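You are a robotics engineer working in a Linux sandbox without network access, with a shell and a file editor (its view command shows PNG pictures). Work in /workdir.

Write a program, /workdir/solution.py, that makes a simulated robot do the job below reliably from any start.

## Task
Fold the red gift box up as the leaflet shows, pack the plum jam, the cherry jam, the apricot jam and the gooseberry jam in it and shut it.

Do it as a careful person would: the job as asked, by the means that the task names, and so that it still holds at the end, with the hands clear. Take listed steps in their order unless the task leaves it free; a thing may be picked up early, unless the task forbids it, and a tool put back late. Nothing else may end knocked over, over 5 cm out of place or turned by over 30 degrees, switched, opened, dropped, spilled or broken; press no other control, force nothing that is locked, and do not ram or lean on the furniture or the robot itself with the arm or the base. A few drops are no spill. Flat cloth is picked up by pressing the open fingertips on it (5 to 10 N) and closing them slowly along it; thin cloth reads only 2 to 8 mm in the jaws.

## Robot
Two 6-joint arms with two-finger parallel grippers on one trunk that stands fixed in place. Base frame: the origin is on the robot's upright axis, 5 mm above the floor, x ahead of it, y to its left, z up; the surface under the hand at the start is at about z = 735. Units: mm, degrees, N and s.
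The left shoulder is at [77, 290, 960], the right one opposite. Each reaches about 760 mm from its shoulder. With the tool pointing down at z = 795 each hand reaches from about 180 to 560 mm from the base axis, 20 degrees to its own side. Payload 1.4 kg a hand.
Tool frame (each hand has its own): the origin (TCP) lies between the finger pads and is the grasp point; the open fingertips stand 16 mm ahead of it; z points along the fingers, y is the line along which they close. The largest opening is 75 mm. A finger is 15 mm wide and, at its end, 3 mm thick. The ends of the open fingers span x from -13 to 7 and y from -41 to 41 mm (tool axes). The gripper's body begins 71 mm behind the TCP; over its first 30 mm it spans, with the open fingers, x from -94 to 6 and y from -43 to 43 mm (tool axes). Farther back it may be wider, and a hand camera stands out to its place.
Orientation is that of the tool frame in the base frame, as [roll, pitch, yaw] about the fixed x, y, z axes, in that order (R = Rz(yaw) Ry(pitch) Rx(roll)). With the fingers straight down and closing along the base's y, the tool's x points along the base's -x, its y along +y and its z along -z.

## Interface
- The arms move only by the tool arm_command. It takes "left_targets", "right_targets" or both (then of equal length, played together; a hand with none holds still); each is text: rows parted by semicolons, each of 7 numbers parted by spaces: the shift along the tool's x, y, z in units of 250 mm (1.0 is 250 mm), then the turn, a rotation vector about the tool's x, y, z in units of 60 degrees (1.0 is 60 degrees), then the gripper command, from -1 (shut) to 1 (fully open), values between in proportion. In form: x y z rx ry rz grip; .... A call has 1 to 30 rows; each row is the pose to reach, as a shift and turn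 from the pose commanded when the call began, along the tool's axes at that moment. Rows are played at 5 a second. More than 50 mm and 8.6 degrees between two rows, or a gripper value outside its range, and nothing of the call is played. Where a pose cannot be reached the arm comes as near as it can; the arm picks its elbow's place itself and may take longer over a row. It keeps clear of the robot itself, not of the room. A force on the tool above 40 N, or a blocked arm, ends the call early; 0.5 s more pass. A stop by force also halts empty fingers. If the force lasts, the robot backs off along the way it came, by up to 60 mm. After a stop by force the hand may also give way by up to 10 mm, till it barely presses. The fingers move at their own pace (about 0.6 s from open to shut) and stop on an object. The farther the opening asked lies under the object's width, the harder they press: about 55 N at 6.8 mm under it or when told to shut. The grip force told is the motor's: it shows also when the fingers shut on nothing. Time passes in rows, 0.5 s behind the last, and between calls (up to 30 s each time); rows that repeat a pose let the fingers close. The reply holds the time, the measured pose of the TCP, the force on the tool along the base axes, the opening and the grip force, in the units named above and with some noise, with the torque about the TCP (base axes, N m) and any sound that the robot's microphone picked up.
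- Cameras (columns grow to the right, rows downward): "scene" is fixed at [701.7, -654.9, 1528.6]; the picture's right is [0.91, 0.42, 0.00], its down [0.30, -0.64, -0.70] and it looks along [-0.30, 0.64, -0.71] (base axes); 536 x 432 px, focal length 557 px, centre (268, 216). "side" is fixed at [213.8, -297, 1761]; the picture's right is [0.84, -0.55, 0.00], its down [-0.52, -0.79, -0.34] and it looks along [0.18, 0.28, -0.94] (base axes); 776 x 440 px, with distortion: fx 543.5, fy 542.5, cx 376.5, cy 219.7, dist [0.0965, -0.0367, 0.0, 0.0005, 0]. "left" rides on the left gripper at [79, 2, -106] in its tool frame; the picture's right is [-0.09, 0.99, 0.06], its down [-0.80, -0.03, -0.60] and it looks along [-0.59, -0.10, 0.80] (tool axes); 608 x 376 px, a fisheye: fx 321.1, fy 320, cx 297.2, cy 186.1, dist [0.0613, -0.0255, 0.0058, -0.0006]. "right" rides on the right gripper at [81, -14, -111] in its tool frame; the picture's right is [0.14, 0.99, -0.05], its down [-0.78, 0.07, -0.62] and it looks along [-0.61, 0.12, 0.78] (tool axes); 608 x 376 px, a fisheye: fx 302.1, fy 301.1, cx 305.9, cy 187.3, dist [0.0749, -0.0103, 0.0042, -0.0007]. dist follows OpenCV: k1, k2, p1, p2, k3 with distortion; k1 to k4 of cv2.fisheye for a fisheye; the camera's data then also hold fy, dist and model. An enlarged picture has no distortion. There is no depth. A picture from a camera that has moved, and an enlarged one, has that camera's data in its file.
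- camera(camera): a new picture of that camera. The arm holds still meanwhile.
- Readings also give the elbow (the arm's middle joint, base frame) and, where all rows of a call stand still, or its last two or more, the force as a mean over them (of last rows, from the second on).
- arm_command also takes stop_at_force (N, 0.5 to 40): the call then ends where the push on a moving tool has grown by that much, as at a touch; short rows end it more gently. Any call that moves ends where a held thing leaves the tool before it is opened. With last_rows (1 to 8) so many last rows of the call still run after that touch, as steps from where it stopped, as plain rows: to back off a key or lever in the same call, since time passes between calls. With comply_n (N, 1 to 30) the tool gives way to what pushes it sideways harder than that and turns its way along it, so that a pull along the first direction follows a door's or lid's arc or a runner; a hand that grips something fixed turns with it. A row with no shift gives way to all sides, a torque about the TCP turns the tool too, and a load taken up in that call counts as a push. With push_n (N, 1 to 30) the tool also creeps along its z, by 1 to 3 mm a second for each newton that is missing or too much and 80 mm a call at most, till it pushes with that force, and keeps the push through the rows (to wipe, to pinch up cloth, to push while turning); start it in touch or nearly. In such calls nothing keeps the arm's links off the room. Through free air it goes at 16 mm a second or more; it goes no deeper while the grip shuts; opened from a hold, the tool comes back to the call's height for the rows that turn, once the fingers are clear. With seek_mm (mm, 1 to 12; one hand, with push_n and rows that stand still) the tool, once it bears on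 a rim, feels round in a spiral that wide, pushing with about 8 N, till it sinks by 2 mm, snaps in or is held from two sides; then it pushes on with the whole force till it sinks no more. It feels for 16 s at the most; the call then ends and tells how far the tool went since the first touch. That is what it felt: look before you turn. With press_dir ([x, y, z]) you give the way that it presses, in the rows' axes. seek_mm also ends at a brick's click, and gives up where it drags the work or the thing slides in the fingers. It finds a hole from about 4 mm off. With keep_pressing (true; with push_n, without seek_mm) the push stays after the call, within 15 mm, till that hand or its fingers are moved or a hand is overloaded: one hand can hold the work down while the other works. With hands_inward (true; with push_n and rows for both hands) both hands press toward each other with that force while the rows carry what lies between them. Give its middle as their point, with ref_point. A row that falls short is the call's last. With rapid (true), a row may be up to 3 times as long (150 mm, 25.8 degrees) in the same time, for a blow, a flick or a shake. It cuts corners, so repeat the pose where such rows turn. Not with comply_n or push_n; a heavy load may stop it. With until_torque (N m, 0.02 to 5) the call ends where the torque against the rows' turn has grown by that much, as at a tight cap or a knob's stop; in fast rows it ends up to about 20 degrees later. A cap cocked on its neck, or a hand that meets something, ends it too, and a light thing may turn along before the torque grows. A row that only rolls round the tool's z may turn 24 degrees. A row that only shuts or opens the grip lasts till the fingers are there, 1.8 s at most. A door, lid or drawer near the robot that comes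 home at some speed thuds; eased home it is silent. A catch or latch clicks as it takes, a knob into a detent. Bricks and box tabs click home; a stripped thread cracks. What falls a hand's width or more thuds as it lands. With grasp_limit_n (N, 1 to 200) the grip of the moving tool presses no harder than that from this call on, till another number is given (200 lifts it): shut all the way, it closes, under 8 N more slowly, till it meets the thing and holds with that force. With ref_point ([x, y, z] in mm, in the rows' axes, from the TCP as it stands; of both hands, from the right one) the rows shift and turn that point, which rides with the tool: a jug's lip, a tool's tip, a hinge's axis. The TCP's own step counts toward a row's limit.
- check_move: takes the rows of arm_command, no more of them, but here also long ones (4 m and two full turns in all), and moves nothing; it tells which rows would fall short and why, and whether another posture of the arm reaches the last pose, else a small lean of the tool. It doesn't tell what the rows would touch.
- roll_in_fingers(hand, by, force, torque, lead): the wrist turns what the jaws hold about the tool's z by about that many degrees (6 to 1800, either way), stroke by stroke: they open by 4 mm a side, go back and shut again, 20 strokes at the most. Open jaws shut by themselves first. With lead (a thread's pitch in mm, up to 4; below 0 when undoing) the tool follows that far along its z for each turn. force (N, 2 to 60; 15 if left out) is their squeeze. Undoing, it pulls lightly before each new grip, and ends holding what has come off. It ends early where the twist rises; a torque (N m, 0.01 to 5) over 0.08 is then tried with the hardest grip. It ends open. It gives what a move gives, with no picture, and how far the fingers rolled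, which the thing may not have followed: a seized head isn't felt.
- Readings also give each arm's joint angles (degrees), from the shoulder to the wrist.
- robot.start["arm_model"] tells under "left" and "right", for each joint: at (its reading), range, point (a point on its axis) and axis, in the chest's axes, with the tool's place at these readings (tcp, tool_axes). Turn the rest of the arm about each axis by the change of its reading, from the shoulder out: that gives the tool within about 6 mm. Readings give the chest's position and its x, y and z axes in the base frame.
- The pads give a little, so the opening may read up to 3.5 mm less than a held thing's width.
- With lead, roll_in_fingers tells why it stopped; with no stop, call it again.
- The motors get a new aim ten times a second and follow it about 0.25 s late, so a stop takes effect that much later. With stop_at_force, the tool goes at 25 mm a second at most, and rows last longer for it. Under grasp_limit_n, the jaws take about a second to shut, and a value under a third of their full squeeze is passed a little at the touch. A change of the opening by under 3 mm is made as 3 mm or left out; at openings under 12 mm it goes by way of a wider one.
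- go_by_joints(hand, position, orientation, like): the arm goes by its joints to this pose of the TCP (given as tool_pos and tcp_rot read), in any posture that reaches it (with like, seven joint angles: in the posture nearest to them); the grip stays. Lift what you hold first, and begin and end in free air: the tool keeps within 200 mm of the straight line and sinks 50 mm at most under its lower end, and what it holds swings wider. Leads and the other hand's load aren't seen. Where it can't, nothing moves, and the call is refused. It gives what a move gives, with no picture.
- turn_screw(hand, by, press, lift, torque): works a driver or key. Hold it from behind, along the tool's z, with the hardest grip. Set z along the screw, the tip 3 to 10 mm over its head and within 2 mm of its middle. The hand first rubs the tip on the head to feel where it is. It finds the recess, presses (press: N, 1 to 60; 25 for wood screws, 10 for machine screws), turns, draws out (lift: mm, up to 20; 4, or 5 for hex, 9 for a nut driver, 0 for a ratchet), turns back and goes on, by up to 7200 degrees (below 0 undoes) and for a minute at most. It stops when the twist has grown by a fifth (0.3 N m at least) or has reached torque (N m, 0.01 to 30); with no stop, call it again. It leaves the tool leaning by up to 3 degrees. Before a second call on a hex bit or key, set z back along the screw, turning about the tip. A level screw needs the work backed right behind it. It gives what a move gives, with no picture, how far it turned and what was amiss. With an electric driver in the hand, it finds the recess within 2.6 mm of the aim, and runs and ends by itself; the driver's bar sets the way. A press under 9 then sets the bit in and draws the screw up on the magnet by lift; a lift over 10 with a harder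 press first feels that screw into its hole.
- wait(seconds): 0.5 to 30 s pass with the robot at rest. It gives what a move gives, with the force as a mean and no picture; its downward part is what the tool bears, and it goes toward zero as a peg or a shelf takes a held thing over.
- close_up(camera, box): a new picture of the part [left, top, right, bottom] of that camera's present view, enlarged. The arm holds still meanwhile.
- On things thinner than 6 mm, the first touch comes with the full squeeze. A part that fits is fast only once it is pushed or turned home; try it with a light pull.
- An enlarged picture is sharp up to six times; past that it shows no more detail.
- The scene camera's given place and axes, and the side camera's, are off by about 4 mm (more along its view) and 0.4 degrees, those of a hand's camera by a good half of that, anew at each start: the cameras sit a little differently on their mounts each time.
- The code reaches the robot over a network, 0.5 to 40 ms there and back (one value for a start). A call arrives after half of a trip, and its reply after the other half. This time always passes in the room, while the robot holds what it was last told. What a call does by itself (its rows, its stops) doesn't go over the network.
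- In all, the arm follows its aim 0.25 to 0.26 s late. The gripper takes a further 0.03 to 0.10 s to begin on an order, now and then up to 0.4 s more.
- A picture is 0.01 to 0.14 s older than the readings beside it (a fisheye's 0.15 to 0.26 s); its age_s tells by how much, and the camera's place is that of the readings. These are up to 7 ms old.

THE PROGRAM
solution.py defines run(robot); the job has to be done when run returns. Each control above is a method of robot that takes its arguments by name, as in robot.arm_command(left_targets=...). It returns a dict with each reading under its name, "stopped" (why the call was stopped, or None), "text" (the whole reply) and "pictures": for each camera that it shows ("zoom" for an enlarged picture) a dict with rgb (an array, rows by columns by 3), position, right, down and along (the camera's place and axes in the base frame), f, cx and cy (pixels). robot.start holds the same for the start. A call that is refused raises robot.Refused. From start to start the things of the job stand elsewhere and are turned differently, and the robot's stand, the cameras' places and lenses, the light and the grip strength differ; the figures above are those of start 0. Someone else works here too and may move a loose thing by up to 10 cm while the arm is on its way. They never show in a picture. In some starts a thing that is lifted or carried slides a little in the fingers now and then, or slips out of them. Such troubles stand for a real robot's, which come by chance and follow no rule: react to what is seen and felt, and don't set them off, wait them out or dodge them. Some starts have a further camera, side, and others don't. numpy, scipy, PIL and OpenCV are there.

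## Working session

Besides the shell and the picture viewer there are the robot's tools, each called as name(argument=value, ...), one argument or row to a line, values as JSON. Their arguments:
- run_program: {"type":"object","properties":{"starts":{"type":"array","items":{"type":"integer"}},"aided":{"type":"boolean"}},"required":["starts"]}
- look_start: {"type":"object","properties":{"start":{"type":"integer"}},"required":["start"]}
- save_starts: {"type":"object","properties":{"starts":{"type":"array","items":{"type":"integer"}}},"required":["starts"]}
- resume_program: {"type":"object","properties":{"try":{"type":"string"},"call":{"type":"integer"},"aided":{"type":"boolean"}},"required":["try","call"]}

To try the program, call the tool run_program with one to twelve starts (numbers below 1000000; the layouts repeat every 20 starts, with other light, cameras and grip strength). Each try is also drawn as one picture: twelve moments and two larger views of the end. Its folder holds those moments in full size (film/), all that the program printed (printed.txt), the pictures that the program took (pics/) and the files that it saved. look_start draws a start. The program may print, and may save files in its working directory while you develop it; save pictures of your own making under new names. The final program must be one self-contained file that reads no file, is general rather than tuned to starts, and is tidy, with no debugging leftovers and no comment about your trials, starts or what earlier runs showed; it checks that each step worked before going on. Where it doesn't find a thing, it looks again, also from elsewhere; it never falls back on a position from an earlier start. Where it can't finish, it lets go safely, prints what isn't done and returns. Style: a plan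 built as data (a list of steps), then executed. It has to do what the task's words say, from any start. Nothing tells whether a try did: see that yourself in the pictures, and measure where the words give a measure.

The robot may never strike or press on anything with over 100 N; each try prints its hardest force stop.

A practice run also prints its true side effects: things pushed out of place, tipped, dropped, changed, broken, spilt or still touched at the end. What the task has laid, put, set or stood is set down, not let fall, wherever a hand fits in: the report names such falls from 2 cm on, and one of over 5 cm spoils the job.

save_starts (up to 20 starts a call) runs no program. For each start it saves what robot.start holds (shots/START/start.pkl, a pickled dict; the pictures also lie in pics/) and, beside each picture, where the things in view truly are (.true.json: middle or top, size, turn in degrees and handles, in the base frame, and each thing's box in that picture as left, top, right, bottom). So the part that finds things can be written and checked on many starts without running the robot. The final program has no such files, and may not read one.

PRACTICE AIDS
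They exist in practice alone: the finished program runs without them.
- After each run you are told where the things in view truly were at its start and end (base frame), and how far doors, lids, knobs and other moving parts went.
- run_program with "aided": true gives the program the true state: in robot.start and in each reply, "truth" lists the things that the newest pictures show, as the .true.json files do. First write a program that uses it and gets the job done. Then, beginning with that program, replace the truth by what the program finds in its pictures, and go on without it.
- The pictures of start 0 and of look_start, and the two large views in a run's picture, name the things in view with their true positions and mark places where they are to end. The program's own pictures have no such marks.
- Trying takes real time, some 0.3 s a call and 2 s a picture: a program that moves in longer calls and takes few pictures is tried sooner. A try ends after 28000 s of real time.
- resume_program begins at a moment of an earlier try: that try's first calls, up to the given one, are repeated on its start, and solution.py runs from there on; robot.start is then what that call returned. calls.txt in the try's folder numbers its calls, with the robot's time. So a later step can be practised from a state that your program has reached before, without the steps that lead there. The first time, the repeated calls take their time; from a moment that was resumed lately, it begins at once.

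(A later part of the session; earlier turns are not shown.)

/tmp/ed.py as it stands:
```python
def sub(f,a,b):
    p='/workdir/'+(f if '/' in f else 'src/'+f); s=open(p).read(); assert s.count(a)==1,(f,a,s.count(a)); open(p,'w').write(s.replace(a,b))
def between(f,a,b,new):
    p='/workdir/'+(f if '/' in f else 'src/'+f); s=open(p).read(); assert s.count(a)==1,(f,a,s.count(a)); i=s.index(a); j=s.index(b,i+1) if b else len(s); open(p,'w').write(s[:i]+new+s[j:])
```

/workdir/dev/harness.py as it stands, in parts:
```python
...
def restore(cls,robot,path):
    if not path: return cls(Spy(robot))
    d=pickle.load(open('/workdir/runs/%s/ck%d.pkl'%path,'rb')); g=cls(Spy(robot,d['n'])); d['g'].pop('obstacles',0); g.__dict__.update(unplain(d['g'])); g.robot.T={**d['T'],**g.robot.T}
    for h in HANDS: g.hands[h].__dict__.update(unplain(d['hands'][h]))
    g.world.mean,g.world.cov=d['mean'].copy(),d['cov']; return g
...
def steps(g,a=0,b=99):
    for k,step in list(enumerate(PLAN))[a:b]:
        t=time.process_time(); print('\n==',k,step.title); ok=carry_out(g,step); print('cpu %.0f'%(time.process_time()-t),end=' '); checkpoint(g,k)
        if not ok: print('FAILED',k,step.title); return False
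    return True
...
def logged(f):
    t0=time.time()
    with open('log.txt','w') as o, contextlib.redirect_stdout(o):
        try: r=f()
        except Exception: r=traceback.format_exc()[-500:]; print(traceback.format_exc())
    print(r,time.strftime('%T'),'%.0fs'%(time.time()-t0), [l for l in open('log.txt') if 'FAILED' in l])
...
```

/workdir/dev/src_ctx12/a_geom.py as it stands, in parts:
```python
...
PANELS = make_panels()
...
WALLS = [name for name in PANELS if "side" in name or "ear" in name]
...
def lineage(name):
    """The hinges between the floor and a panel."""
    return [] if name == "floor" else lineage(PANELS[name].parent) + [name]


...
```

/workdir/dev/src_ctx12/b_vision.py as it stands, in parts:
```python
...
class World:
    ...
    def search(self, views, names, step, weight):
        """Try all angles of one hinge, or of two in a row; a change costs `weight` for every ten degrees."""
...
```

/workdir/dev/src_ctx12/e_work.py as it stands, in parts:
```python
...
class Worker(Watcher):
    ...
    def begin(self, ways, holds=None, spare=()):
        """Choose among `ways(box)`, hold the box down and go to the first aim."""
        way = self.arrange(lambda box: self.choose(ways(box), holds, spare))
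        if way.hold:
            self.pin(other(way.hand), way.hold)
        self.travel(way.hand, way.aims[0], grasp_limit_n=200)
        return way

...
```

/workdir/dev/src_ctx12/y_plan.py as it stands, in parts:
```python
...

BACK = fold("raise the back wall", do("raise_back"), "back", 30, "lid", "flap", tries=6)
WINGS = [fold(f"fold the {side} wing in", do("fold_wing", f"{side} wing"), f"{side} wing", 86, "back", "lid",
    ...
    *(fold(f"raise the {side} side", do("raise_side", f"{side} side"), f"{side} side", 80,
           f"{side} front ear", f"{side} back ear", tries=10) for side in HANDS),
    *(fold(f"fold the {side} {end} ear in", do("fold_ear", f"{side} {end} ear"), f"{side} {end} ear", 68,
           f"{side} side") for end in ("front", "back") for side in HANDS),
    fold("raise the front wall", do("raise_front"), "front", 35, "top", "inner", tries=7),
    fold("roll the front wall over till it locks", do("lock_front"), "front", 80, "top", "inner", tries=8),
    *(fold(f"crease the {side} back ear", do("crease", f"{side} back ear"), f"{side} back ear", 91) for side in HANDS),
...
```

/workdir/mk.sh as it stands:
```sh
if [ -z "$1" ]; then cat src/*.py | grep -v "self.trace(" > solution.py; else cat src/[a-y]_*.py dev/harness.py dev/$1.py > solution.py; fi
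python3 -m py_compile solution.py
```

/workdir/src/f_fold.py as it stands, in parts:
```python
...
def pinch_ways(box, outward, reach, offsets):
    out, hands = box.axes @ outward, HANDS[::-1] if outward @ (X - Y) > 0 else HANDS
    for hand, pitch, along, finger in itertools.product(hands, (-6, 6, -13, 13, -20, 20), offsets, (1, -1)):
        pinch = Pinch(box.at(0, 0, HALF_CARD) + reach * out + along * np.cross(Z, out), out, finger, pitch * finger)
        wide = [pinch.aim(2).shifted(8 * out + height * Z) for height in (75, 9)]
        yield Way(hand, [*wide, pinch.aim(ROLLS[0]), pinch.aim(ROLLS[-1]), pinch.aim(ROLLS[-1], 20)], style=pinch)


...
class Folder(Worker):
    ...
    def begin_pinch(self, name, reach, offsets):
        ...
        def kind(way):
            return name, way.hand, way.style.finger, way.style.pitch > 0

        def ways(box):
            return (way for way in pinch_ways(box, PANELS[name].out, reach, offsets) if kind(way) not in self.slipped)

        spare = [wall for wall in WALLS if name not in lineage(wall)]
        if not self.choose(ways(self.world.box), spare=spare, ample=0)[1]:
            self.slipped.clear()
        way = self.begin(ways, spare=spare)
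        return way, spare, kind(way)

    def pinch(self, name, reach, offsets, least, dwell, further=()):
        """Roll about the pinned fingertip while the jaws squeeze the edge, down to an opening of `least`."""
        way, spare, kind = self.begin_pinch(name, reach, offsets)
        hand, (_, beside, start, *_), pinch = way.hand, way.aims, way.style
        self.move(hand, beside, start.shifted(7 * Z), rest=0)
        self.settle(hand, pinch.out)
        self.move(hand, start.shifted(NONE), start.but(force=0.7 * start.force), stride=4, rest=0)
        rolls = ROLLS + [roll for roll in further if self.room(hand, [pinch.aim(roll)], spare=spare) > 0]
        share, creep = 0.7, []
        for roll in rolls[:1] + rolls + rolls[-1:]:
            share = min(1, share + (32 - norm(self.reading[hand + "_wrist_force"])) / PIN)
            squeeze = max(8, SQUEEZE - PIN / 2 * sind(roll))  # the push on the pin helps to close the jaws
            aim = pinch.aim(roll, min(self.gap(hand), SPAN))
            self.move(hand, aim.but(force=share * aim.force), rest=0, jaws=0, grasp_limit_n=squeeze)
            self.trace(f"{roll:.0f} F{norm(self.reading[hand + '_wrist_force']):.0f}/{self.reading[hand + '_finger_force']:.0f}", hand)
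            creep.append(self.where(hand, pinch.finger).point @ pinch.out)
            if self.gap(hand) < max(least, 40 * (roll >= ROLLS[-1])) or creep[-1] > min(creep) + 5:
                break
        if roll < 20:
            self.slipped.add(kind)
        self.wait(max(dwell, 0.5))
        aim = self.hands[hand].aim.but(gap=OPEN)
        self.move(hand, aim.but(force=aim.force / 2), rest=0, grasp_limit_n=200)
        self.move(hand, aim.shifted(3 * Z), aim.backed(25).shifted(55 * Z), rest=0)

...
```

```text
truly, at the end (base frame, mm): red gift box middle [363.0, 14.0, 742.0], turned 175.0 degrees; plum jam middle [321.0, -21.0, 763.0], turned -44.0 degrees; red gift box inside top [363.0, 12.0, 743.0], turned 175.0 degrees; cherry jam middle [390.0, -21.0, 763.0], turned -122.0 degrees; apricot jam middle [327.0, 47.0, 763.0], turned -82.0 degrees; gooseberry jam middle [377.0, 34.0, 763.0], turned 75.0 degrees; red gift box wall top middle [369.0, 87.0, 793.0], turned to 86.7 degrees (shut 90.0, open 0.0); red gift box right front ear middle [307.0, 92.0, 767.0], turned to 89.6 degrees (shut 90.0, open 0.0); red gift box front wall middle [369.0, 91.0, 768.0], turned to 89.4 degrees (shut 90.0, open 0.0); red gift box inner wall middle [368.0, 84.0, 768.0], turned to 92.5 degrees (shut 90.0, open 0.0); red gift box lid flap middle [368.0, 79.0, 773.0], turned to 87.7 degrees (shut 90.0, open 0.0); red gift box left front ear middle [430.0, 82.0, 767.0], turned to 89.6 degrees (shut 90.0, open 0.0); red gift box back wall middle [356.0, -63.0, 768.0], turned to 87.5 degrees (shut 90.0, open 0.0); red gift box right back ear middle [294.0, -54.0, 767.0], turned to 89.5 degrees (shut 90.0, open 0.0); red gift box left back ear middle [419.0, -64.0, 767.0],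 turned to 89.8 degrees (shut 90.0, open 0.0)
truly, parts that move: red gift box back wall turns from 90 (shut) to 0 (open) degrees: -0 at the start, -1.5 to 90.8 on the way, 87.5 at the end; red gift box right back ear turns from 90 (shut) to 0 (open) degrees: 0 at the start, -14.5 to 172 on the way, 89.5 at the end; red gift box lid turns from 90 (shut) to 0 (open) degrees: 0 at the start, -0.1 to 91.9 on the way, 91.9 at the end; red gift box right lid wing turns from 90 (shut) to 0 (open) degrees: 0 at the start, 0 to 172 on the way, 98.6 at the end; red gift box right side turns from 90 (shut) to 0 (open) degrees: 0 at the start, 0 to 141.6 on the way, 90 at the end; red gift box right front ear turns from 90 (shut) to 0 (open) degrees: -0 at the start, -14.5 to 129.7 on the way, 89.6 at the end; red gift box left back ear turns from 90 (shut) to 0 (open) degrees: 0 at the start, -14.7 to 172 on the way, 89.8 at the end; red gift box left lid wing turns from 90 (shut) to 0 (open) degrees: 0 at the start, 0 to 172 on the way, 99 at the end
The box is folded, packed and shut.

start 2011: the program ran to its end; ended at 2676 s after 1484 calls; force stops 2, the hardest at 40 N; side effects: none; picture: runs/094_start2011/film.png
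truly, at the start (base frame, mm): red gift box middle [284.0, -33.0, 735.0], turned -166.0 degrees; plum jam middle [500.0, -18.0, 762.0], turned 23.0 degrees; red gift box inside top [284.0, -34.0, 736.0], turned -166.0 degrees; cherry jam middle [505.0, -108.0, 762.0], turned -53.0 degrees; apricot jam middle [508.0, 47.0, 762.0], turned 50.0 degrees; gooseberry jam middle [491.0, 129.0, 762.0], turned -149.0 degrees; red gift box left front ear middle [372.0, 96.0, 735.0], turned to -0.0 degrees (shut 90.0, open 0.0); red gift box inner wall middle [244.0, 122.0, 735.0], turned to -0.0 degrees (shut 90.0, open 0.0); red gift box wall top middle [251.0, 94.0, 735.0], turned to -0.0 degrees (shut 90.0, open 0.0); red gift box front wall middle [259.0, 66.0, 735.0], turned to -0.0 degrees (shut 90.0, open 0.0); red gift box back wall middle [309.0, -132.0, 735.0], turned to -0.0 degrees (shut 90.0, open 0.0); red gift box left side middle [397.0, -4.0, 735.0], turned to 0.0 degrees (shut 90.0, open 0.0); red gift box lid middle [333.0, -226.0, 735.0], turned to 0.0 degrees (shut 90.0, open 0.0); red gift box right back ear middle [196.0, -160.0, 735.0], turned to 0.0 degrees (shut 90.0, open 0.0); red gift box left back ear middle [422.0, -102.0, 735.0], turned to 0.0 degrees (shut 90.0, open 0.0); jam board middle [504.0, 0.0, 737.0], turned -86.0 degrees
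truly, at the end (base frame, mm): red gift box middle [355.0, 58.0, 735.0], turned -179.0 degrees; plum jam middle [324.0, 38.0, 757.0], turned -13.0 degrees; red gift box inside top [355.0, 56.0, 736.0], turned -179.0 degrees; cherry jam middle [384.0, 24.0, 757.0], turned 73.0 degrees; apricot jam middle [315.0, 97.0, 757.0], turned 17.0 degrees; gooseberry jam middle [386.0, 93.0, 757.0], turned 111.0 degrees; red gift box wall top middle [354.0, 131.0, 786.0], turned to 89.0 degrees (shut 90.0, open 0.0); red gift box right front ear middle [292.0, 130.0, 760.0], turned to 89.6 degrees (shut 90.0, open 0.0); red gift box front wall middle [354.0, 134.0, 760.0], turned to 89.4 degrees (shut 90.0, open 0.0); red gift box inner wall middle [354.0, 127.0, 761.0], turned to 90.2 degrees (shut 90.0, open 0.0); red gift box lid flap middle [354.0, 124.0, 760.0], turned to 88.0 degrees (shut 90.0, open 0.0); red gift box left front ear middle [416.0, 132.0, 760.0], turned to 89.6 degrees (shut 90.0, open 0.0); red gift box lid middle [355.0, 53.0, 783.0], turned to 92.1 degrees (shut 90.0, open 0.0); red gift box right side middle [263.0, 57.0, 760.0], turned to 89.4 degrees (shut 90.0, open 0.0); red gift box right lid wing middle [271.0, 54.0, 764.0], turned to 98.1 degrees (shut 90.0, open 0.0)
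truly, parts that move: red gift box left front ear turns from 90 (shut) to 0 (open) degrees: -0 at the start, -13.5 to 137.8 on the way, 89.6 at the end; red gift box inner wall turns from 90 (shut) to 0 (open) degrees: -0 at the start, -0.1 to 122.2 on the way, 90.2 at the end; red gift box wall top turns from 90 (shut) to 0 (open) degrees: -0 at the start, -0.1 to 91.5 on the way, 89 at the end; red gift box front wall turns from 90 (shut) to 0 (open) degrees: -0 at the start, -0.1 to 92 on the way, 89.4 at the end; red gift box back wall turns from 90 (shut) to 0 (open) degrees: -0 at the start, -1 to 90.8 on the way, 89.9 at the end; red gift box left side turns from 90 (shut) to 0 (open) degrees: 0 at the start, 0 to 141.1 on the way, 89.7 at the end; red gift box lid turns from 90 (shut) to 0 (open) degrees: 0 at the start, -0.3 to 92.1 on the way, 92.1 at the end; red gift box right back ear turns from 90 (shut) to 0 (open) degrees: 0 at the start, -19.7 to 172 on the way, 89.6 at the end
raise the left side: the right arm stopped: stopped in row 1 (right hand): the arm was blocked (hand on something outside); the commanded pose is now the measured one
raise the left side: the right arm stopped: stopped in row 1 (right hand): the force on the tool passed its limit at 40 N (the readings are from after the stop); the commanded pose is now the measured one
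raise the left side: the left arm stopped: stopped in row 1 (left hand): the arm was blocked (hand on something outside); the commanded pose is now the measured one
raise the right side: the left arm stopped: stopped in row 2 (right hand): the force on the tool passed its limit at 40 N (the readings are from after the stop); the commanded pose is now the measured one
The box is folded, packed and shut.

start 2016: the program ran to its end; ended at 2250 s after 1252 calls; force stops 0; side effects: none; picture: runs/094_start2016/film.png
truly, at the start (base frame, mm): red gift box middle [386.0, -31.0, 736.0], turned 179.0 degrees; plum jam middle [597.0, -182.0, 763.0], turned 37.0 degrees; red gift box inside top [386.0, -33.0, 738.0], turned 179.0 degrees; cherry jam middle [645.0, -10.0, 763.0], turned -122.0 degrees; apricot jam middle [617.0, -100.0, 763.0], turned 0.0 degrees; gooseberry jam middle [566.0, -290.0, 763.0], turned -155.0 degrees; red gift box right front ear middle [272.0, 74.0, 736.0], turned to -0.0 degrees (shut 90.0, open 0.0); red gift box right lid wing middle [275.0, -231.0, 736.0], turned to 0.0 degrees (shut 90.0, open 0.0); red gift box right side middle [269.0, -28.0, 736.0], turned to 0.0 degrees (shut 90.0, open 0.0); red gift box lid middle [381.0, -230.0, 736.0], turned to 0.0 degrees (shut 90.0, open 0.0); red gift box front wall middle [389.0, 71.0, 736.0], turned to -0.0 degrees (shut 90.0, open 0.0); red gift box wall top middle [390.0, 100.0, 736.0], turned to -0.0 degrees (shut 90.0, open 0.0); red gift box inner wall middle [390.0, 128.0, 736.0], turned to -0.0 degrees (shut 90.0, open 0.0); red gift box lid flap middle [379.0, -323.0, 736.0], turned to 0.0 degrees (shut 90.0, open 0.0); red gift box right back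 ear middle [267.0, -130.0, 736.0], turned to 0.0 degrees (shut 90.0, open 0.0); red gift box back wall middle [384.0, -133.0, 736.0], turned to -0.0 degrees (shut 90.0, open 0.0)
truly, at the end (base frame, mm): red gift box middle [366.0, -16.0, 736.0], turned 174.0 degrees; plum jam middle [324.0, -47.0, 759.0], turned 54.0 degrees; red gift box inside top [366.0, -17.0, 738.0], turned 174.0 degrees; cherry jam middle [395.0, -50.0, 759.0], turned 86.0 degrees; apricot jam middle [329.0, 2.0, 759.0], turned 103.0 degrees; gooseberry jam middle [397.0, 4.0, 759.0], turned -69.0 degrees; red gift box back wall middle [358.0, -93.0, 762.0], turned to 87.6 degrees (shut 90.0, open 0.0); red gift box right back ear middle [295.0, -82.0, 762.0], turned to 90.0 degrees (shut 90.0, open 0.0); red gift box left back ear middle [421.0, -95.0, 762.0], turned to 90.2 degrees (shut 90.0, open 0.0); red gift box right front ear middle [312.0, 64.0, 762.0], turned to 89.6 degrees (shut 90.0, open 0.0); red gift box wall top middle [374.0, 58.0, 788.0], turned to 86.2 degrees (shut 90.0, open 0.0); red gift box front wall middle [374.0, 61.0, 762.0], turned to 89.4 degrees (shut 90.0, open 0.0); red gift box inner wall middle [373.0, 54.0, 763.0], turned to 93.0 degrees (shut 90.0, open 0.0); red gift box lid flap middle [373.0, 49.0, 768.0], turned to 87.9 degrees (shut 90.0, open 0.0)
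truly, parts that move: red gift box right front ear turns from 90 (shut) to 0 (open) degrees: -0 at the start, -12.7 to 136.4 on the way, 89.6 at the end; red gift box right lid wing turns from 90 (shut) to 0 (open) degrees: 0 at the start, 0 to 172 on the way, 99.2 at the end; red gift box right side turns from 90 (shut) to 0 (open) degrees: 0 at the start, 0 to 140.7 on the way, 89.4 at the end; red gift box lid turns from 90 (shut) to 0 (open) degrees: 0 at the start, -0.2 to 91.7 on the way, 91.7 at the end; red gift box front wall turns from 90 (shut) to 0 (open) degrees: -0 at the start, -1.1 to 92.6 on the way, 89.4 at the end; red gift box wall top turns from 90 (shut) to 0 (open) degrees: -0 at the start, -0.3 to 90.5 on the way, 86.2 at the end; red gift box inner wall turns from 90 (shut) to 0 (open) degrees: -0 at the start, -0 to 121.6 on the way, 93 at the end; red gift box lid flap turns from 90 (shut) to 0 (open) degrees: 0 at the start, 0 to 120.3 on the way, 87.9 at the end
roll the front wall over till it locks: the creases are still too stiff
The box is folded, packed and shut.

start 2017: the program ran to its end; ended at 2256 s after 1287 calls; force stops 0; side effects: none; picture: runs/094_start2017/film.png
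truly, at the start (base frame, mm): red gift box middle [267.0, -5.0, 747.0], turned 175.0 degrees; plum jam middle [469.0, -108.0, 775.0], turned -30.0 degrees; red gift box inside top [267.0, -7.0, 749.0], turned 175.0 degrees; cherry jam middle [484.0, -193.0, 775.0], turned 9.0 degrees; apricot jam middle [485.0, -245.0, 775.0], turned 151.0 degrees; gooseberry jam middle [509.0, -343.0, 775.0], turned -170.0 degrees; red gift box left lid wing middle [356.0, -216.0, 747.0], turned to 0.0 degrees (shut 90.0, open 0.0); red gift box lid flap middle [243.0, -296.0, 747.0], turned to 0.0 degrees (shut 90.0, open 0.0); red gift box lid middle [250.0, -204.0, 747.0], turned to 0.0 degrees (shut 90.0, open 0.0); red gift box back wall middle [258.0, -107.0, 747.0], turned to -0.0 degrees (shut 90.0, open 0.0); red gift box front wall middle [275.0, 97.0, 747.0], turned to -0.0 degrees (shut 90.0, open 0.0); red gift box left side middle [383.0, -15.0, 747.0], turned to 0.0 degrees (shut 90.0, open 0.0); red gift box right side middle [150.0, 4.0, 747.0], turned to 0.0 degrees (shut 90.0, open 0.0); red gift box wall top middle [278.0, 125.0, 747.0], turned to -0.0 degrees (shut 90.0, open 0.0); red gift box left back ear middle [375.0, -116.0, 747.0], turned to 0.0 degrees (shut 90.0, open 0.0); red gift box right back ear middle [142.0, -97.0, 747.0], turned to 0.0 degrees (shut 90.0, open 0.0)
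truly, at the end (base frame, mm): red gift box middle [327.0, -55.0, 747.0], turned -179.0 degrees; plum jam middle [293.0, -87.0, 770.0], turned -76.0 degrees; red gift box inside top [327.0, -57.0, 749.0], turned -179.0 degrees; cherry jam middle [358.0, -88.0, 770.0], turned 119.0 degrees; apricot jam middle [286.0, -35.0, 770.0], turned -126.0 degrees; gooseberry jam middle [355.0, -34.0, 770.0], turned -100.0 degrees; red gift box back wall middle [328.0, -133.0, 773.0], turned to 87.8 degrees (shut 90.0, open 0.0); red gift box right back ear middle [265.0, -129.0, 773.0], turned to 89.6 degrees (shut 90.0, open 0.0); jam board middle [495.0, -205.0, 750.0], turned 101.0 degrees; red gift box left back ear middle [391.0, -128.0, 773.0], turned to 89.6 degrees (shut 90.0, open 0.0); red gift box lid middle [327.0, -62.0, 795.0], turned to 94.9 degrees (shut 90.0, open 0.0); red gift box right lid wing middle [243.0, -61.0, 775.0], turned to 98.3 degrees (shut 90.0, open 0.0); red gift box right side middle [236.0, -56.0, 773.0], turned to 89.7 degrees (shut 90.0, open 0.0); red gift box left lid wing middle [412.0, -59.0, 775.0], turned to 97.4 degrees (shut 90.0, open 0.0)
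truly, parts that move: red gift box left lid wing turns from 90 (shut) to 0 (open) degrees: 0 at the start, 0 to 172 on the way, 97.4 at the end; red gift box lid flap turns from 90 (shut) to 0 (open) degrees: 0 at the start, 0 to 110.8 on the way, 84.9 at the end; red gift box lid turns from 90 (shut) to 0 (open) degrees: 0 at the start, -0.1 to 94.9 on the way, 94.9 at the end; red gift box back wall turns from 90 (shut) to 0 (open) degrees: -0 at the start, -0.2 to 90.8 on the way, 87.8 at the end; red gift box front wall turns from 90 (shut) to 0 (open) degrees: -0 at the start, -2.5 to 92.3 on the way, 89.4 at the end; red gift box left side turns from 90 (shut) to 0 (open) degrees: 0 at the start, 0 to 141 on the way, 89.7 at the end; red gift box right side turns from 90 (shut) to 0 (open) degrees: 0 at the start, 0 to 140.4 on the way, 89.7 at the end; red gift box wall top turns from 90 (shut) to 0 (open) degrees: -0 at the start, -0.2 to 90.2 on the way, 88.8 at the end
raise the right side: the left arm stopped: stopped in row 1 (left hand): the arm was blocked; the commanded pose is now the measured one
The box is folded, packed and shut.

start 2018: the program ran to its end; ended at 2154 s after 1191 calls; force stops 0; side effects: none; picture: runs/094_start2018/film.png
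truly, at the start (base frame, mm): red gift box middle [394.0, 39.0, 735.0], turned 173.0 degrees; plum jam middle [569.0, -99.0, 762.0], turned 50.0 degrees; red gift box inside top [393.0, 37.0, 737.0], turned 173.0 degrees; cherry jam middle [554.0, -194.0, 762.0], turned 14.0 degrees; apricot jam middle [562.0, -36.0, 762.0], turned 120.0 degrees; gooseberry jam middle [588.0, 46.0, 762.0], turned 38.0 degrees; red gift box right front ear middle [289.0, 155.0, 735.0], turned to -0.0 degrees (shut 90.0, open 0.0); red gift box right side middle [277.0, 53.0, 735.0], turned to 0.0 degrees (shut 90.0, open 0.0); red gift box front wall middle [406.0, 141.0, 735.0], turned to -0.0 degrees (shut 90.0, open 0.0); red gift box wall top middle [409.0, 169.0, 735.0], turned to -0.0 degrees (shut 90.0, open 0.0); red gift box inner wall middle [412.0, 197.0, 735.0], turned to -0.0 degrees (shut 90.0, open 0.0); red gift box right back ear middle [265.0, -48.0, 735.0], turned to 0.0 degrees (shut 90.0, open 0.0); red gift box back wall middle [382.0, -63.0, 735.0], turned to -0.0 degrees (shut 90.0, open 0.0); red gift box left front ear middle [522.0, 127.0, 735.0], turned to -0.0 degrees (shut 90.0, open 0.0); red gift box lid flap middle [359.0, -251.0, 735.0], turned to 0.0 degrees (shut 90.0, open 0.0); red gift box left side middle [510.0, 25.0, 735.0], turned to 0.0 degrees (shut 90.0, open 0.0)
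truly, at the end (base frame, mm): red gift box middle [365.0, -21.0, 735.0], turned 174.0 degrees; plum jam middle [392.0, -59.0, 757.0], turned 124.0 degrees; red gift box inside top [365.0, -22.0, 737.0], turned 174.0 degrees; cherry jam middle [324.0, -52.0, 757.0], turned -17.0 degrees; apricot jam middle [329.0, 1.0, 757.0], turned -167.0 degrees; gooseberry jam middle [392.0, 11.0, 757.0], turned 9.0 degrees; red gift box back wall middle [357.0, -98.0, 761.0], turned to 87.6 degrees (shut 90.0, open 0.0); red gift box right back ear middle [295.0, -87.0, 761.0], turned to 89.4 degrees (shut 90.0, open 0.0); red gift box left back ear middle [420.0, -100.0, 760.0], turned to 89.5 degrees (shut 90.0, open 0.0); red gift box right front ear middle [311.0, 59.0, 761.0], turned to 89.6 degrees (shut 90.0, open 0.0); red gift box wall top middle [373.0, 52.0, 786.0], turned to 88.9 degrees (shut 90.0, open 0.0); red gift box front wall middle [374.0, 56.0, 761.0], turned to 89.4 degrees (shut 90.0, open 0.0); red gift box inner wall middle [373.0, 49.0, 761.0], turned to 90.3 degrees (shut 90.0, open 0.0); red gift box lid flap middle [372.0, 44.0, 765.0], turned to 87.3 degrees (shut 90.0, open 0.0)
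truly, parts that move: red gift box right front ear turns from 90 (shut) to 0 (open) degrees: -0 at the start, -14.2 to 135.8 on the way, 89.6 at the end; red gift box right side turns from 90 (shut) to 0 (open) degrees: 0 at the start, 0 to 141.4 on the way, 89.6 at the end; red gift box front wall turns from 90 (shut) to 0 (open) degrees: -0 at the start, -1.2 to 92 on the way, 89.4 at the end; red gift box wall top turns from 90 (shut) to 0 (open) degrees: -0 at the start, -0.2 to 90.5 on the way, 88.9 at the end; red gift box inner wall turns from 90 (shut) to 0 (open) degrees: -0 at the start, -0 to 121.2 on the way, 90.3 at the end; red gift box right back ear turns from 90 (shut) to 0 (open) degrees: 0 at the start, -14.2 to 172 on the way, 89.4 at the end; red gift box back wall turns from 90 (shut) to 0 (open) degrees: -0 at the start, -2.5 to 90.8 on the way, 87.6 at the end; red gift box left front ear turns from 90 (shut) to 0 (open) degrees: -0 at the start, -17.1 to 131.8 on the way, 89.6 at the end
raise the left side: the right arm stopped: stopped in row 1 (right hand): the arm was blocked (hand on something outside); the commanded pose is now the measured one
The box is folded, packed and shut.
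```

```bash
cd /workdir && cp solution.py dev/final_094.py && cat > dev/x25.py <<'E'
def run(robot):
    g=restore(J,robot,None); logged(lambda: steps(g,0,4))
E
sh mk.sh x25
```

```text
(no output)
```

run_program(
  starts=[2001],
  aided=true,
)

```text
start 2001: the program ran to its end; ended at 858 s after 498 calls; force stops 1, the hardest at 40 N; side effects: none; picture: runs/095_start2001/film.png
truly, at the start (base frame, mm): red gift box middle [309.0, -135.0, 738.0], turned -174.0 degrees; plum jam middle [514.0, -102.0, 764.0], turned -155.0 degrees; red gift box inside top [309.0, -137.0, 739.0], turned -174.0 degrees; cherry jam middle [527.0, -22.0, 764.0], turned 135.0 degrees; apricot jam middle [500.0, -177.0, 764.0], turned 175.0 degrees; gooseberry jam middle [527.0, 50.0, 764.0], turned -23.0 degrees; red gift box back wall middle [320.0, -237.0, 738.0], turned to -0.0 degrees (shut 90.0, open 0.0); red gift box inner wall middle [292.0, 23.0, 738.0], turned to -0.0 degrees (shut 90.0, open 0.0); red gift box wall top middle [295.0, -5.0, 738.0], turned to -0.0 degrees (shut 90.0, open 0.0); red gift box left back ear middle [437.0, -224.0, 738.0], turned to 0.0 degrees (shut 90.0, open 0.0); red gift box left side middle [426.0, -123.0, 738.0], turned to 0.0 degrees (shut 90.0, open 0.0); red gift box front wall middle [298.0, -34.0, 738.0], turned to -0.0 degrees (shut 90.0, open 0.0); red gift box lid middle [331.0, -333.0, 738.0], turned to 0.0 degrees (shut 90.0, open 0.0); red gift box left front ear middle [414.0, -21.0, 738.0], turned to -0.0 degrees (shut 90.0, open 0.0); red gift box right back ear middle [204.0, -249.0, 738.0], turned to 0.0 degrees (shut 90.0, open 0.0); red gift box left lid wing middle [437.0, -325.0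, 738.0], turned to 0.0 degrees (shut 90.0, open 0.0)
truly, at the end (base frame, mm): red gift box middle [332.0, 26.0, 738.0], turned 169.0 degrees; plum jam middle [515.0, -103.0, 764.0], turned -155.0 degrees; red gift box inside top [332.0, 25.0, 740.0], turned 169.0 degrees; cherry jam middle [529.0, -23.0, 764.0], turned 135.0 degrees; apricot jam middle [501.0, -178.0, 764.0], turned 174.0 degrees; gooseberry jam middle [537.0, 45.0, 764.0], turned -23.0 degrees; red gift box lid flap middle [277.0, -260.0, 738.0], turned to 0.0 degrees (shut 90.0, open 0.0); red gift box inner wall middle [362.0, 183.0, 738.0], turned to 0.0 degrees (shut 90.0, open 0.0); red gift box left lid wing middle [398.0, -192.0, 738.0], turned to 0.0 degrees (shut 90.0, open 0.0); red gift box lid middle [294.0, -169.0, 738.0], turned to -0.0 degrees (shut 90.0, open 0.0); red gift box right front ear middle [256.0, 145.0, 763.0], turned to -5.5 degrees (shut 90.0, open 0.0); red gift box wall top middle [357.0, 155.0, 738.0], turned to -0.0 degrees (shut 90.0, open 0.0); red gift box right lid wing middle [189.0, -152.0, 738.0], turned to 0.0 degrees (shut 90.0, open 0.0); red gift box front wall middle [351.0, 127.0, 738.0], turned to 0.0 degrees (shut 90.0, open 0.0); red gift box left front ear middle [447.0, 108.0, 763.0], turned to -9.3 degrees (shut 90.0, open 0.0); red gift box left back ear middle [409.0, -92.0, 763.0], turned to -9.3 degrees (shut 90.0, open 0.0)
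truly, parts that move: red gift box back wall turns from 90 (shut) to 0 (open) degrees: -0 at the start, -0 to 0.1 on the way, -0 at the end; red gift box inner wall turns from 90 (shut) to 0 (open) degrees: -0 at the start, -0 to -0 on the way, 0 at the end; red gift box wall top turns from 90 (shut) to 0 (open) degrees: -0 at the start, -0 to -0 on the way, -0 at the end; red gift box left back ear turns from 90 (shut) to 0 (open) degrees: 0 at the start, -25 to 0.1 on the way, -9.3 at the end; red gift box left side turns from 90 (shut) to 0 (open) degrees: 0 at the start, -0.1 to 145.2 on the way, 86.2 at the end; red gift box front wall turns from 90 (shut) to 0 (open) degrees: -0 at the start, -0 to 0.2 on the way, 0 at the end; red gift box lid turns from 90 (shut) to 0 (open) degrees: 0 at the start, -0.1 to 0 on the way, -0 at the end; red gift box left front ear turns from 90 (shut) to 0 (open) degrees: -0 at the start, -25.1 to 0.1 on the way, -9.3 at the end
True 04:49:22 645s []
```

```bash
cd /workdir && grep -v '^$' runs/095_start2001/log.txt | cut -c1-520
```

```text
== 0 find the blank
bias [0.2 0.6 1.9 0.1]
 box=309,-135,6
cpu 3 [ck 59 0]
== 1 find the jams
jars 12 p[1, 0, -3] c[1, 0, -1] a[1, -1, -1] g[3, 0, -3]
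board [-157.6  -34.8] [158.9  37.1] [309.0, 69.0, 8.0]
cpu 16 [ck 93 1]
== 2 raise the left side
slide [345.  65.  -6.]: |:  r(140,-219,0 g0)|: box=308,-136,3 r(139,-222,0 g0)|: box=307,-137,0 r(137,-225,-1 g0)|: box=306,-137,-4 r(139,-226,-1 g0)|: box=305,-137,-7 r(139,-227,-1 g0)|
look box=301,-134,-9 s 1.00 p0.1/0.2 
slide [345.  65.  -6.]: |: box=317,-79,-10 l(-3,-21,3 g70)|: box=334,-19,-10 l(-3,-16,3 g70)|: box=350,44,-10 l(-4,-10,3 g70)|
look box=350,46,-10 s 1.00 p0.7/-0.8 
-3 F25/0:  l(90,54,-1 g53)|-3 F24/2:  l(111,53,-1 g31)|
look  s 1.00 p0.7/-0.8 
-3 F26/1:  l(107,29,1 g34)|
look  s 1.00 p0.6/-0.8 
-3 F27/0:  l(85,44,6 g61)|-3 F27/0:  l(105,42,3 g40)|
look  s 1.00 p0.5/-0.8 
-3 F27/10: box=350,47,-10 r(63,49,-4 g74)|-3 F27/10:  r(63,49,-4 g74)|0 F27/10: LS=3 r(62,49,-4 g74)|4 F27/9: LS=8 r(61,49,-4 g73)|8 F27/16: LS=14 r(59,48,-5 g73)|12 F26/13: LS=20 r(58,49,-5 g72)|16 F27/10: LS=25 r(57,48,-7 g72)|20 F26/11: LS=32 r(58,48,-7 g69)|24 F26/6: LS=36 r(57,48,-8 g68)|28 F24/8: LS=41 r(58,47,-10 g65)|32 F25/6: box=347,46,-10 LS=43 r(62,48,-9 g61)|36 F23/8: box=345,46,-10 LS=47 r(64,48,-10 g58)|36 F24/8:  r(64,48,-11 g58)|
look LS=22 s 1.00 p0.4/-0.6 
-3 F26/11: box=346,46,-10 r(61,-53,-3 g72)|-3 F27/11: box=345,46,-10 r(62,-53,-4 g72)|0 F26/13: LS=26 r(61,-53,-4 g70)|4 F25/9: LS=31 r(61,-52,-3 g70)|8 F25/10: LS=38 r(59,-53,-4 g68)|12 F26/10: LS=44 r(58,-53,-5 g66)|16 F23/8: box=343,46,-11 LS=48 r(61,-53,-7 g62)|20 F23/7: box=340,46,-11 LS=53 r(63,-53,-7 g58)|24 F24/7: box=336,45,-11 LS=56 r(65,-53,-8 g55)|28 F24/6: box=333,46,-11 LS=59 r(67,-55,-10 g51)|raise the left side: the right arm stopped: stopped in row 1 (right hand): the force on the tool passed its l
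look box=324,49,-11 LS=30 s 1.00 p0.4/-0.7 
-3 F27/12: box=325,49,-11 LS=31 r(60,-27,-3 g70)|-3 F27/12:  r(59,-27,-4 g70)|0 F27/12: LS=36 r(59,-28,-4 g68)|4 F27/12: LS=43 r(58,-28,-4 g67)|8 F25/9: LS=49 r(58,-28,-3 g64)|12 F24/2: box=324,48,-12 LS=63 r(61,-26,-4 g56)|16 F25/0: LS=101 r(61,-27,-4 g26)|20 F25/7: LS=126 r(60,-26,-5 g19)|24 F26/14: LS=132 r(60,-26,-5 g16)|28 F25/6: box=319,49,-12 r(63,-26,-5 g14)|
look box=316,50,-12 LS=73 s 1.00 p0.2/-0.3 
slide [345.  25.  -6.]: |: box=323,44,-12 l(3,-32,2 g70)|: box=333,36,-11 l(4,-32,3 g70)|: box=342,29,-10 l(6,-33,3 g70)|
look  s 1.00 p0.3/-0.7 
-3 F26/0: box=344,28,-10 r(46,-3,-4 g64)|-3 F27/0: box=345,27,-10 LS=74 r(46,-3,-3 g52)|0 F25/9: box=346,27,-11 LS=93 r(44,-3,-4 g41)|4 F27/7: LS=97 r(42,-2,-4 g41)|8 F26/7: LS=111 r(42,-2,-4 g39)|12 F25/10: LS=130 r(41,-1,-4 g35)|16 F25/9: LS=136 LFE=-2 LBE=-2 r(42,-2,-5 g30)|20 F25/6: LFE=-4 LBE=-4 r(42,-1,-5 g29)|24 F25/7: LS=138 LFE=-6 LBE=-6 r(43,-1,-5 g26)|28 F24/6: box=344,27,-10 LS=141 LFE=-12 LBE=-12 r(46,-1,-5 g22)|
look box=339,27,-10 LS=86 LFE=-9 LBE=-9 s 0.98 p0.7/-0.8 
cpu 30 [ck 371 2]
== 3 raise the right side
-3 F29/10: box=339,28,-10 l(-73,59,0 g72)|-3 F31/10:  l(-73,59,-1 g72)|0 F31/9: box=338,27,-11 RS=3 l(-72,59,0 g72)|4 F31/17: RS=9 l(-70,59,1 g72)|8 F32/14: RS=14 l(-70,58,1 g71)|12 F34/12: RS=20 l(-69,58,2 g70)|16 F31/8: RS=26 l(-68,58,3 g70)|20 F31/14: RS=32 l(-69,57,3 g68)|24 F33/10: RS=36 l(-68,57,3 g67)|28 F30/12: RS=42 l(-71,57,3 g64)|32 F30/6: RS=47 l(-70,57,2 g63)|36 F30/11: box=339,27,-11 RS=51 l(-73,57,2 g60)|36 F31/9:  l(-73,57,2 g60)|
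look RS=24 s 0.97 p0.5/-0.4 
-3 F30/14: box=337,28,-11 l(-71,59,0 g68)|-3 F33/14:  l(-72,59,-1 g68)|0 F31/10: box=337,27,-11 RS=28 RFE=1 l(-72,60,-1 g67)|4 F32/15: RS=34 l(-71,60,1 g66)|8 F32/9: RS=40 l(-69,59,2 g65)|12 F31/12: RS=47 l(-68,59,3 g64)|16 F31/12: RS=52 l(-70,59,3 g60)|20 F31/12: RS=58 RFE=2 l(-71,59,3 g57)|24 F30/11: box=338,27,-11 RS=62 l(-74,59,3 g54)|
look box=338,26,-11 RS=32 RFE=1 s 0.97 p0.6/-0.7 
-3 F29/14: box=336,27,-11 l(-67,60,0 g68)|-3 F30/13:  l(-68,61,-1 g68)|0 F29/0: RS=48 RFE=4 l(-68,60,0 g59)|4 F28/0: RS=78 l(-66,59,2 g38)|8 F30/13: RS=104 RFE=3 l(-65,59,2 g26)|12 F33/7: RS=111 RFE=1 l(-64,59,2 g25)|16 F32/8: RS=126 l(-64,58,2 g22)|20 F31/12: RS=135 RFE=-2 RBE=-2 l(-63,59,2 g19)|24 F31/8: RS=136 RFE=-3 RBE=-3 l(-63,58,2 g19)|28 F30/9: RS=138 RFE=-4 RBE=-4 l(-64,59,2 g15)|
look RS=77 RFE=1 RBE=0 s 0.94 p0.1/-0.6 
-3 F28/6: box=333,27,-11 l(-54,24,1 g66)|-3 F28/7: box=332,27,-11 l(-55,24,1 g59)|0 F30/0: box=331,27,-11 RS=81 l(-55,24,1 g48)|4 F29/6: RS=99 l(-54,23,1 g38)|8 F30/10: RS=132 RFE=0 l(-53,23,1 g33)|12 F30/9: RS=135 RFE=-1 RBE=-1 l(-53,22,1 g31)|16 F30/10: RS=136 RFE=-3 RBE=-3 l(-52,23,1 g29)|20 F30/10: RS=139 RFE=-8 RBE=-8 l(-53,23,1 g26)|24 F32/6: RFE=-10 RBE=-10 l(-52,22,1 g25)|28 F30/8: RS=142 RFE=-15 RBE=-15 l(-52,22,1 g22)|
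look box=332,26,-11 RS=85 RFE=-6 RBE=-6 s 0.81 p1.1/-0.3 inner+6 RFE+3 
cpu 8 [ck 498 3]
```

```bash
cd /workdir && cat > dev/an83.py <<'E'
import re,glob,sys
for f in sorted(glob.glob('/workdir/runs/*/log.txt')):
    if f<'/workdir/runs/'+sys.argv[1]: continue
    t=open(f).read(); o=[]
    for k in (2,3,8,12):
        m=re.search(r'== %d .*?\ncpu'%k,t,re.S)
        if not m: continue
        s=''
        for line in m[0].split('\n'):
            if line.startswith('-3 F'):
                parts=re.findall(r'(-?\d+) F\d+/\d+:.*? ([lr])\(',line)
                s+=parts[0][1] if int(parts[-1][0])>=20 else parts[0][1].upper()
        o.append(s)
    if any(c.isupper() for c in ''.join(o)) or any(len(s)>5 for s in o): print(f[14:-8],*o)
E
python3 dev/an83.py 070; for r in $(cd runs; ls -d 088_*); do echo -n "$r "; for k in 2 3; do awk "/^== $k /,/^cpu/" runs/$r/log.txt | grep -o "[LR]S=[0-9-]*" | cut -c4- | tr '\n' ' '; echo -n "| "; done; echo; done
```

```text
075_start0 Llllrr llrr l r
075_start11 rrrRr rrll l r
075_start17 LLLLLLLLLL
077_start21 Rlrlr llll l r
080_start28 rrrr Lllll l r
081_start511 Rrlrr rrll l r
090_start1034 rrrr rrrl Ll r
095_start2001 LLLrrrr llll
088_start1000 0 3 17 26 72 82 | 21 32 72 82 | 
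088_start1003 22 37 74 82 | 23 69 84 | 
088_start1007 19 33 71 82 | 17 26 69 83 | 
088_start1009 20 30 73 83 | 21 31 75 82 | 
088_start1010 20 35 74 83 | 19 31 74 83 | 
088_start1012 22 32 74 79 82 | 19 33 70 83 | 
088_start1013 20 34 73 82 | 21 64 84 | 
088_start1014 21 55 84 | 22 32 73 81 | 
088_start1015 23 37 73 83 | 23 62 83 | 
088_start1019 19 31 73 83 | 20 29 74 82 | 
```

```bash
cd /workdir && python3 - <<'E'
exec(open('/workdir/ed.py').read())
between('src/f_fold.py','        def ways(box):\n            return (way for way in pinch_ways','    def pinch(self','''        def ways(box):
            fresh = (way for way in pinch_ways(box, PANELS[name].out, reach, offsets) if kind(way) not in self.slipped)
            return sorted(fresh, key=lambda way: sum(slip[:2] == (name, way.hand) for slip in self.slipped))

        spare = [wall for wall in WALLS if name not in lineage(wall)]
        try:
            way = self.begin(ways, spare=spare)
        except Trouble:
            self.slipped.clear()
            raise
        return way, spare, kind(way)

''')
sub('src/y_plan.py','f"{side} back ear", tries=10)','f"{side} back ear", tries=18)')
sub('src/y_plan.py','"top", "inner", tries=7)','"top", "inner", tries=12)')
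sub('src/y_plan.py','"top", "inner", tries=8)','"top", "inner", tries=12)')
sub('src/y_plan.py','"lid", "flap", tries=6)','"lid", "flap", tries=12)')
E
sh mk.sh x25; awk 'length>120' src/*.py | grep -v trace
```

```text
(no output)
```

run_program(
  starts=[2001,17],
  aided=true,
)

```text
start 2001: the program ran to its end; ended at 769 s after 453 calls; force stops 1, the hardest at 143 N; side effects: none; picture: runs/096_start2001/film.png
truly, at the start (base frame, mm): red gift box middle [309.0, -135.0, 738.0], turned -174.0 degrees; plum jam middle [514.0, -102.0, 764.0], turned -155.0 degrees; red gift box inside top [309.0, -137.0, 739.0], turned -174.0 degrees; cherry jam middle [527.0, -22.0, 764.0], turned 135.0 degrees; apricot jam middle [500.0, -177.0, 764.0], turned 175.0 degrees; gooseberry jam middle [527.0, 50.0, 764.0], turned -23.0 degrees; red gift box back wall middle [320.0, -237.0, 738.0], turned to -0.0 degrees (shut 90.0, open 0.0); red gift box inner wall middle [292.0, 23.0, 738.0], turned to -0.0 degrees (shut 90.0, open 0.0); red gift box wall top middle [295.0, -5.0, 738.0], turned to -0.0 degrees (shut 90.0, open 0.0); red gift box left back ear middle [437.0, -224.0, 738.0], turned to 0.0 degrees (shut 90.0, open 0.0); red gift box left side middle [426.0, -123.0, 738.0], turned to 0.0 degrees (shut 90.0, open 0.0); red gift box front wall middle [298.0, -34.0, 738.0], turned to -0.0 degrees (shut 90.0, open 0.0); red gift box lid middle [331.0, -333.0, 738.0], turned to 0.0 degrees (shut 90.0, open 0.0); red gift box left front ear middle [414.0, -21.0, 738.0], turned to -0.0 degrees (shut 90.0, open 0.0); red gift box right back ear middle [204.0, -249.0, 738.0], turned to 0.0 degrees (shut 90.0, open 0.0); red gift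 box left lid wing middle [437.0, -325.0, 738.0], turned to 0.0 degrees (shut 90.0, open 0.0)
truly, at the end (base frame, mm): red gift box middle [352.0, -3.0, 738.0], turned 173.0 degrees; plum jam middle [517.0, -103.0, 764.0], turned -156.0 degrees; red gift box inside top [351.0, -5.0, 740.0], turned 173.0 degrees; cherry jam middle [532.0, -23.0, 764.0], turned 134.0 degrees; apricot jam middle [502.0, -178.0, 764.0], turned 173.0 degrees; gooseberry jam middle [549.0, 39.0, 764.0], turned -24.0 degrees; red gift box lid flap middle [314.0, -293.0, 738.0], turned to 0.0 degrees (shut 90.0, open 0.0); red gift box lid middle [326.0, -201.0, 738.0], turned to -0.0 degrees (shut 90.0, open 0.0); red gift box right lid wing middle [220.0, -190.0, 738.0], turned to 0.0 degrees (shut 90.0, open 0.0); red gift box left lid wing middle [431.0, -218.0, 738.0], turned to 0.1 degrees (shut 90.0, open 0.0); red gift box inner wall middle [372.0, 155.0, 738.0], turned to 0.3 degrees (shut 90.0, open 0.0); red gift box right front ear middle [271.0, 111.0, 763.0], turned to 0.5 degrees (shut 90.0, open 0.0); red gift box wall top middle [369.0, 127.0, 738.0], turned to 0.1 degrees (shut 90.0, open 0.0); red gift box right back ear middle [245.0, -92.0, 763.0], turned to 0.5 degrees (shut 90.0, open 0.0); red gift box left back ear middle [432.0, -116.0, 763.0], turned to 0.8 degrees (shut 90.0, open 0.0); red gift box back wall middle [338.0, -105.0, 738.0], turned to -0.0 degrees (shut 90.0, open 0.0)
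truly, parts that move: red gift box back wall turns from 90 (shut) to 0 (open) degrees: -0 at the start, -0 to 0.1 on the way, -0 at the end; red gift box inner wall turns from 90 (shut) to 0 (open) degrees: -0 at the start, -0 to 0.4 on the way, 0.3 at the end; red gift box wall top turns from 90 (shut) to 0 (open) degrees: -0 at the start, -0 to 0.1 on the way, 0.1 at the end; red gift box left back ear turns from 90 (shut) to 0 (open) degrees: 0 at the start, -12.7 to 1.1 on the way, 0.8 at the end; red gift box left side turns from 90 (shut) to 0 (open) degrees: 0 at the start, 0 to 140.7 on the way, 83.2 at the end; red gift box front wall turns from 90 (shut) to 0 (open) degrees: -0 at the start, -0 to 0.3 on the way, 0 at the end; red gift box lid turns from 90 (shut) to 0 (open) degrees: 0 at the start, -0.1 to 0 on the way, -0 at the end; red gift box left front ear turns from 90 (shut) to 0 (open) degrees: -0 at the start, -12.7 to 4.2 on the way, 0.8 at the end
True 05:00:09 565s []

start 17: the program ran to its end; ended at 592 s after 363 calls; force stops 0; side effects: none; picture: runs/096_start17/film.png
truly, at the start (base frame, mm): red gift box middle [267.0, -5.0, 747.0], turned 175.0 degrees; plum jam middle [469.0, -108.0, 775.0], turned -30.0 degrees; red gift box inside top [267.0, -7.0, 749.0], turned 175.0 degrees; cherry jam middle [484.0, -193.0, 775.0], turned 9.0 degrees; apricot jam middle [485.0, -245.0, 775.0], turned 151.0 degrees; gooseberry jam middle [509.0, -343.0, 775.0], turned -170.0 degrees; red gift box left lid wing middle [356.0, -216.0, 747.0], turned to 0.0 degrees (shut 90.0, open 0.0); red gift box lid middle [250.0, -204.0, 747.0], turned to 0.0 degrees (shut 90.0, open 0.0); red gift box lid flap middle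 [243.0, -296.0, 747.0], turned to 0.0 degrees (shut 90.0, open 0.0); red gift box back wall middle [258.0, -107.0, 747.0], turned to -0.0 degrees (shut 90.0, open 0.0); red gift box front wall middle [275.0, 97.0, 747.0], turned to -0.0 degrees (shut 90.0, open 0.0); red gift box left side middle [383.0, -15.0, 747.0], turned to 0.0 degrees (shut 90.0, open 0.0); red gift box right side middle [150.0, 4.0, 747.0], turned to 0.0 degrees (shut 90.0, open 0.0); red gift box wall top middle [277.0, 125.0, 747.0], turned to -0.0 degrees (shut 90.0, open 0.0); red gift box left back ear middle [375.0, -116.0, 747.0], turned to 0.0 degrees (shut 90.0, open 0.0); red gift box right back ear middle [142.0, -97.0, 747.0], turned to 0.0 degrees (shut 90.0, open 0.0)
truly, at the end (base frame, mm): red gift box middle [342.0, 32.0, 747.0], turned 163.0 degrees; plum jam middle [473.0, -108.0, 775.0], turned -31.0 degrees; red gift box inside top [341.0, 30.0, 749.0], turned 163.0 degrees; cherry jam middle [487.0, -193.0, 775.0], turned 8.0 degrees; apricot jam middle [487.0, -245.0, 775.0], turned 150.0 degrees; gooseberry jam middle [510.0, -343.0, 775.0], turned -171.0 degrees; red gift box lid flap middle [255.0, -247.0, 747.0], turned to 0.0 degrees (shut 90.0, open 0.0); red gift box right front ear middle [281.0, 158.0, 772.0], turned to -4.6 degrees (shut 90.0, open 0.0); red gift box left lid wing middle [383.0, -193.0, 747.0], turned to 0.1 degrees (shut 90.0, open 0.0); red gift box inner wall middle [389.0, 184.0, 747.0], turned to -0.0 degrees (shut 90.0, open 0.0); red gift box lid middle [282.0, -159.0, 747.0], turned to -0.0 degrees (shut 90.0, open 0.0); red gift box wall top middle [381.0, 157.0, 747.0], turned to -0.0 degrees (shut 90.0, open 0.0); jam board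 middle [496.0, -210.0, 750.0], turned 101.0 degrees; red gift box front wall middle [372.0, 129.0, 747.0], turned to 0.0 degrees (shut 90.0, open 0.0); red gift box right lid wing middle [180.0, -130.0, 747.0], turned to 0.0 degrees (shut 90.0, open 0.0); red gift box left back ear middle [402.0, -94.0, 772.0], turned to 0.3 degrees (shut 90.0, open 0.0)
truly, parts that move: red gift box left lid wing turns from 90 (shut) to 0 (open) degrees: 0 at the start, 0 to 0.1 on the way, 0.1 at the end; red gift box lid turns from 90 (shut) to 0 (open) degrees: 0 at the start, -0.2 to 0 on the way, -0 at the end; red gift box lid flap turns from 90 (shut) to 0 (open) degrees: 0 at the start, 0 to 0 on the way, 0 at the end; red gift box back wall turns from 90 (shut) to 0 (open) degrees: -0 at the start, -0 to 0.1 on the way, -0 at the end; red gift box front wall turns from 90 (shut) to 0 (open) degrees: -0 at the start, -0 to 0.2 on the way, 0 at the end; red gift box left side turns from 90 (shut) to 0 (open) degrees: 0 at the start, 0 to 139.5 on the way, 82.7 at the end; red gift box right side turns from 90 (shut) to 0 (open) degrees: 0 at the start, 0 to 142.4 on the way, 84.9 at the end; red gift box wall top turns from 90 (shut) to 0 (open) degrees: -0 at the start, -0 to -0 on the way, -0 at the end
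True 04:57:58 432s []
```

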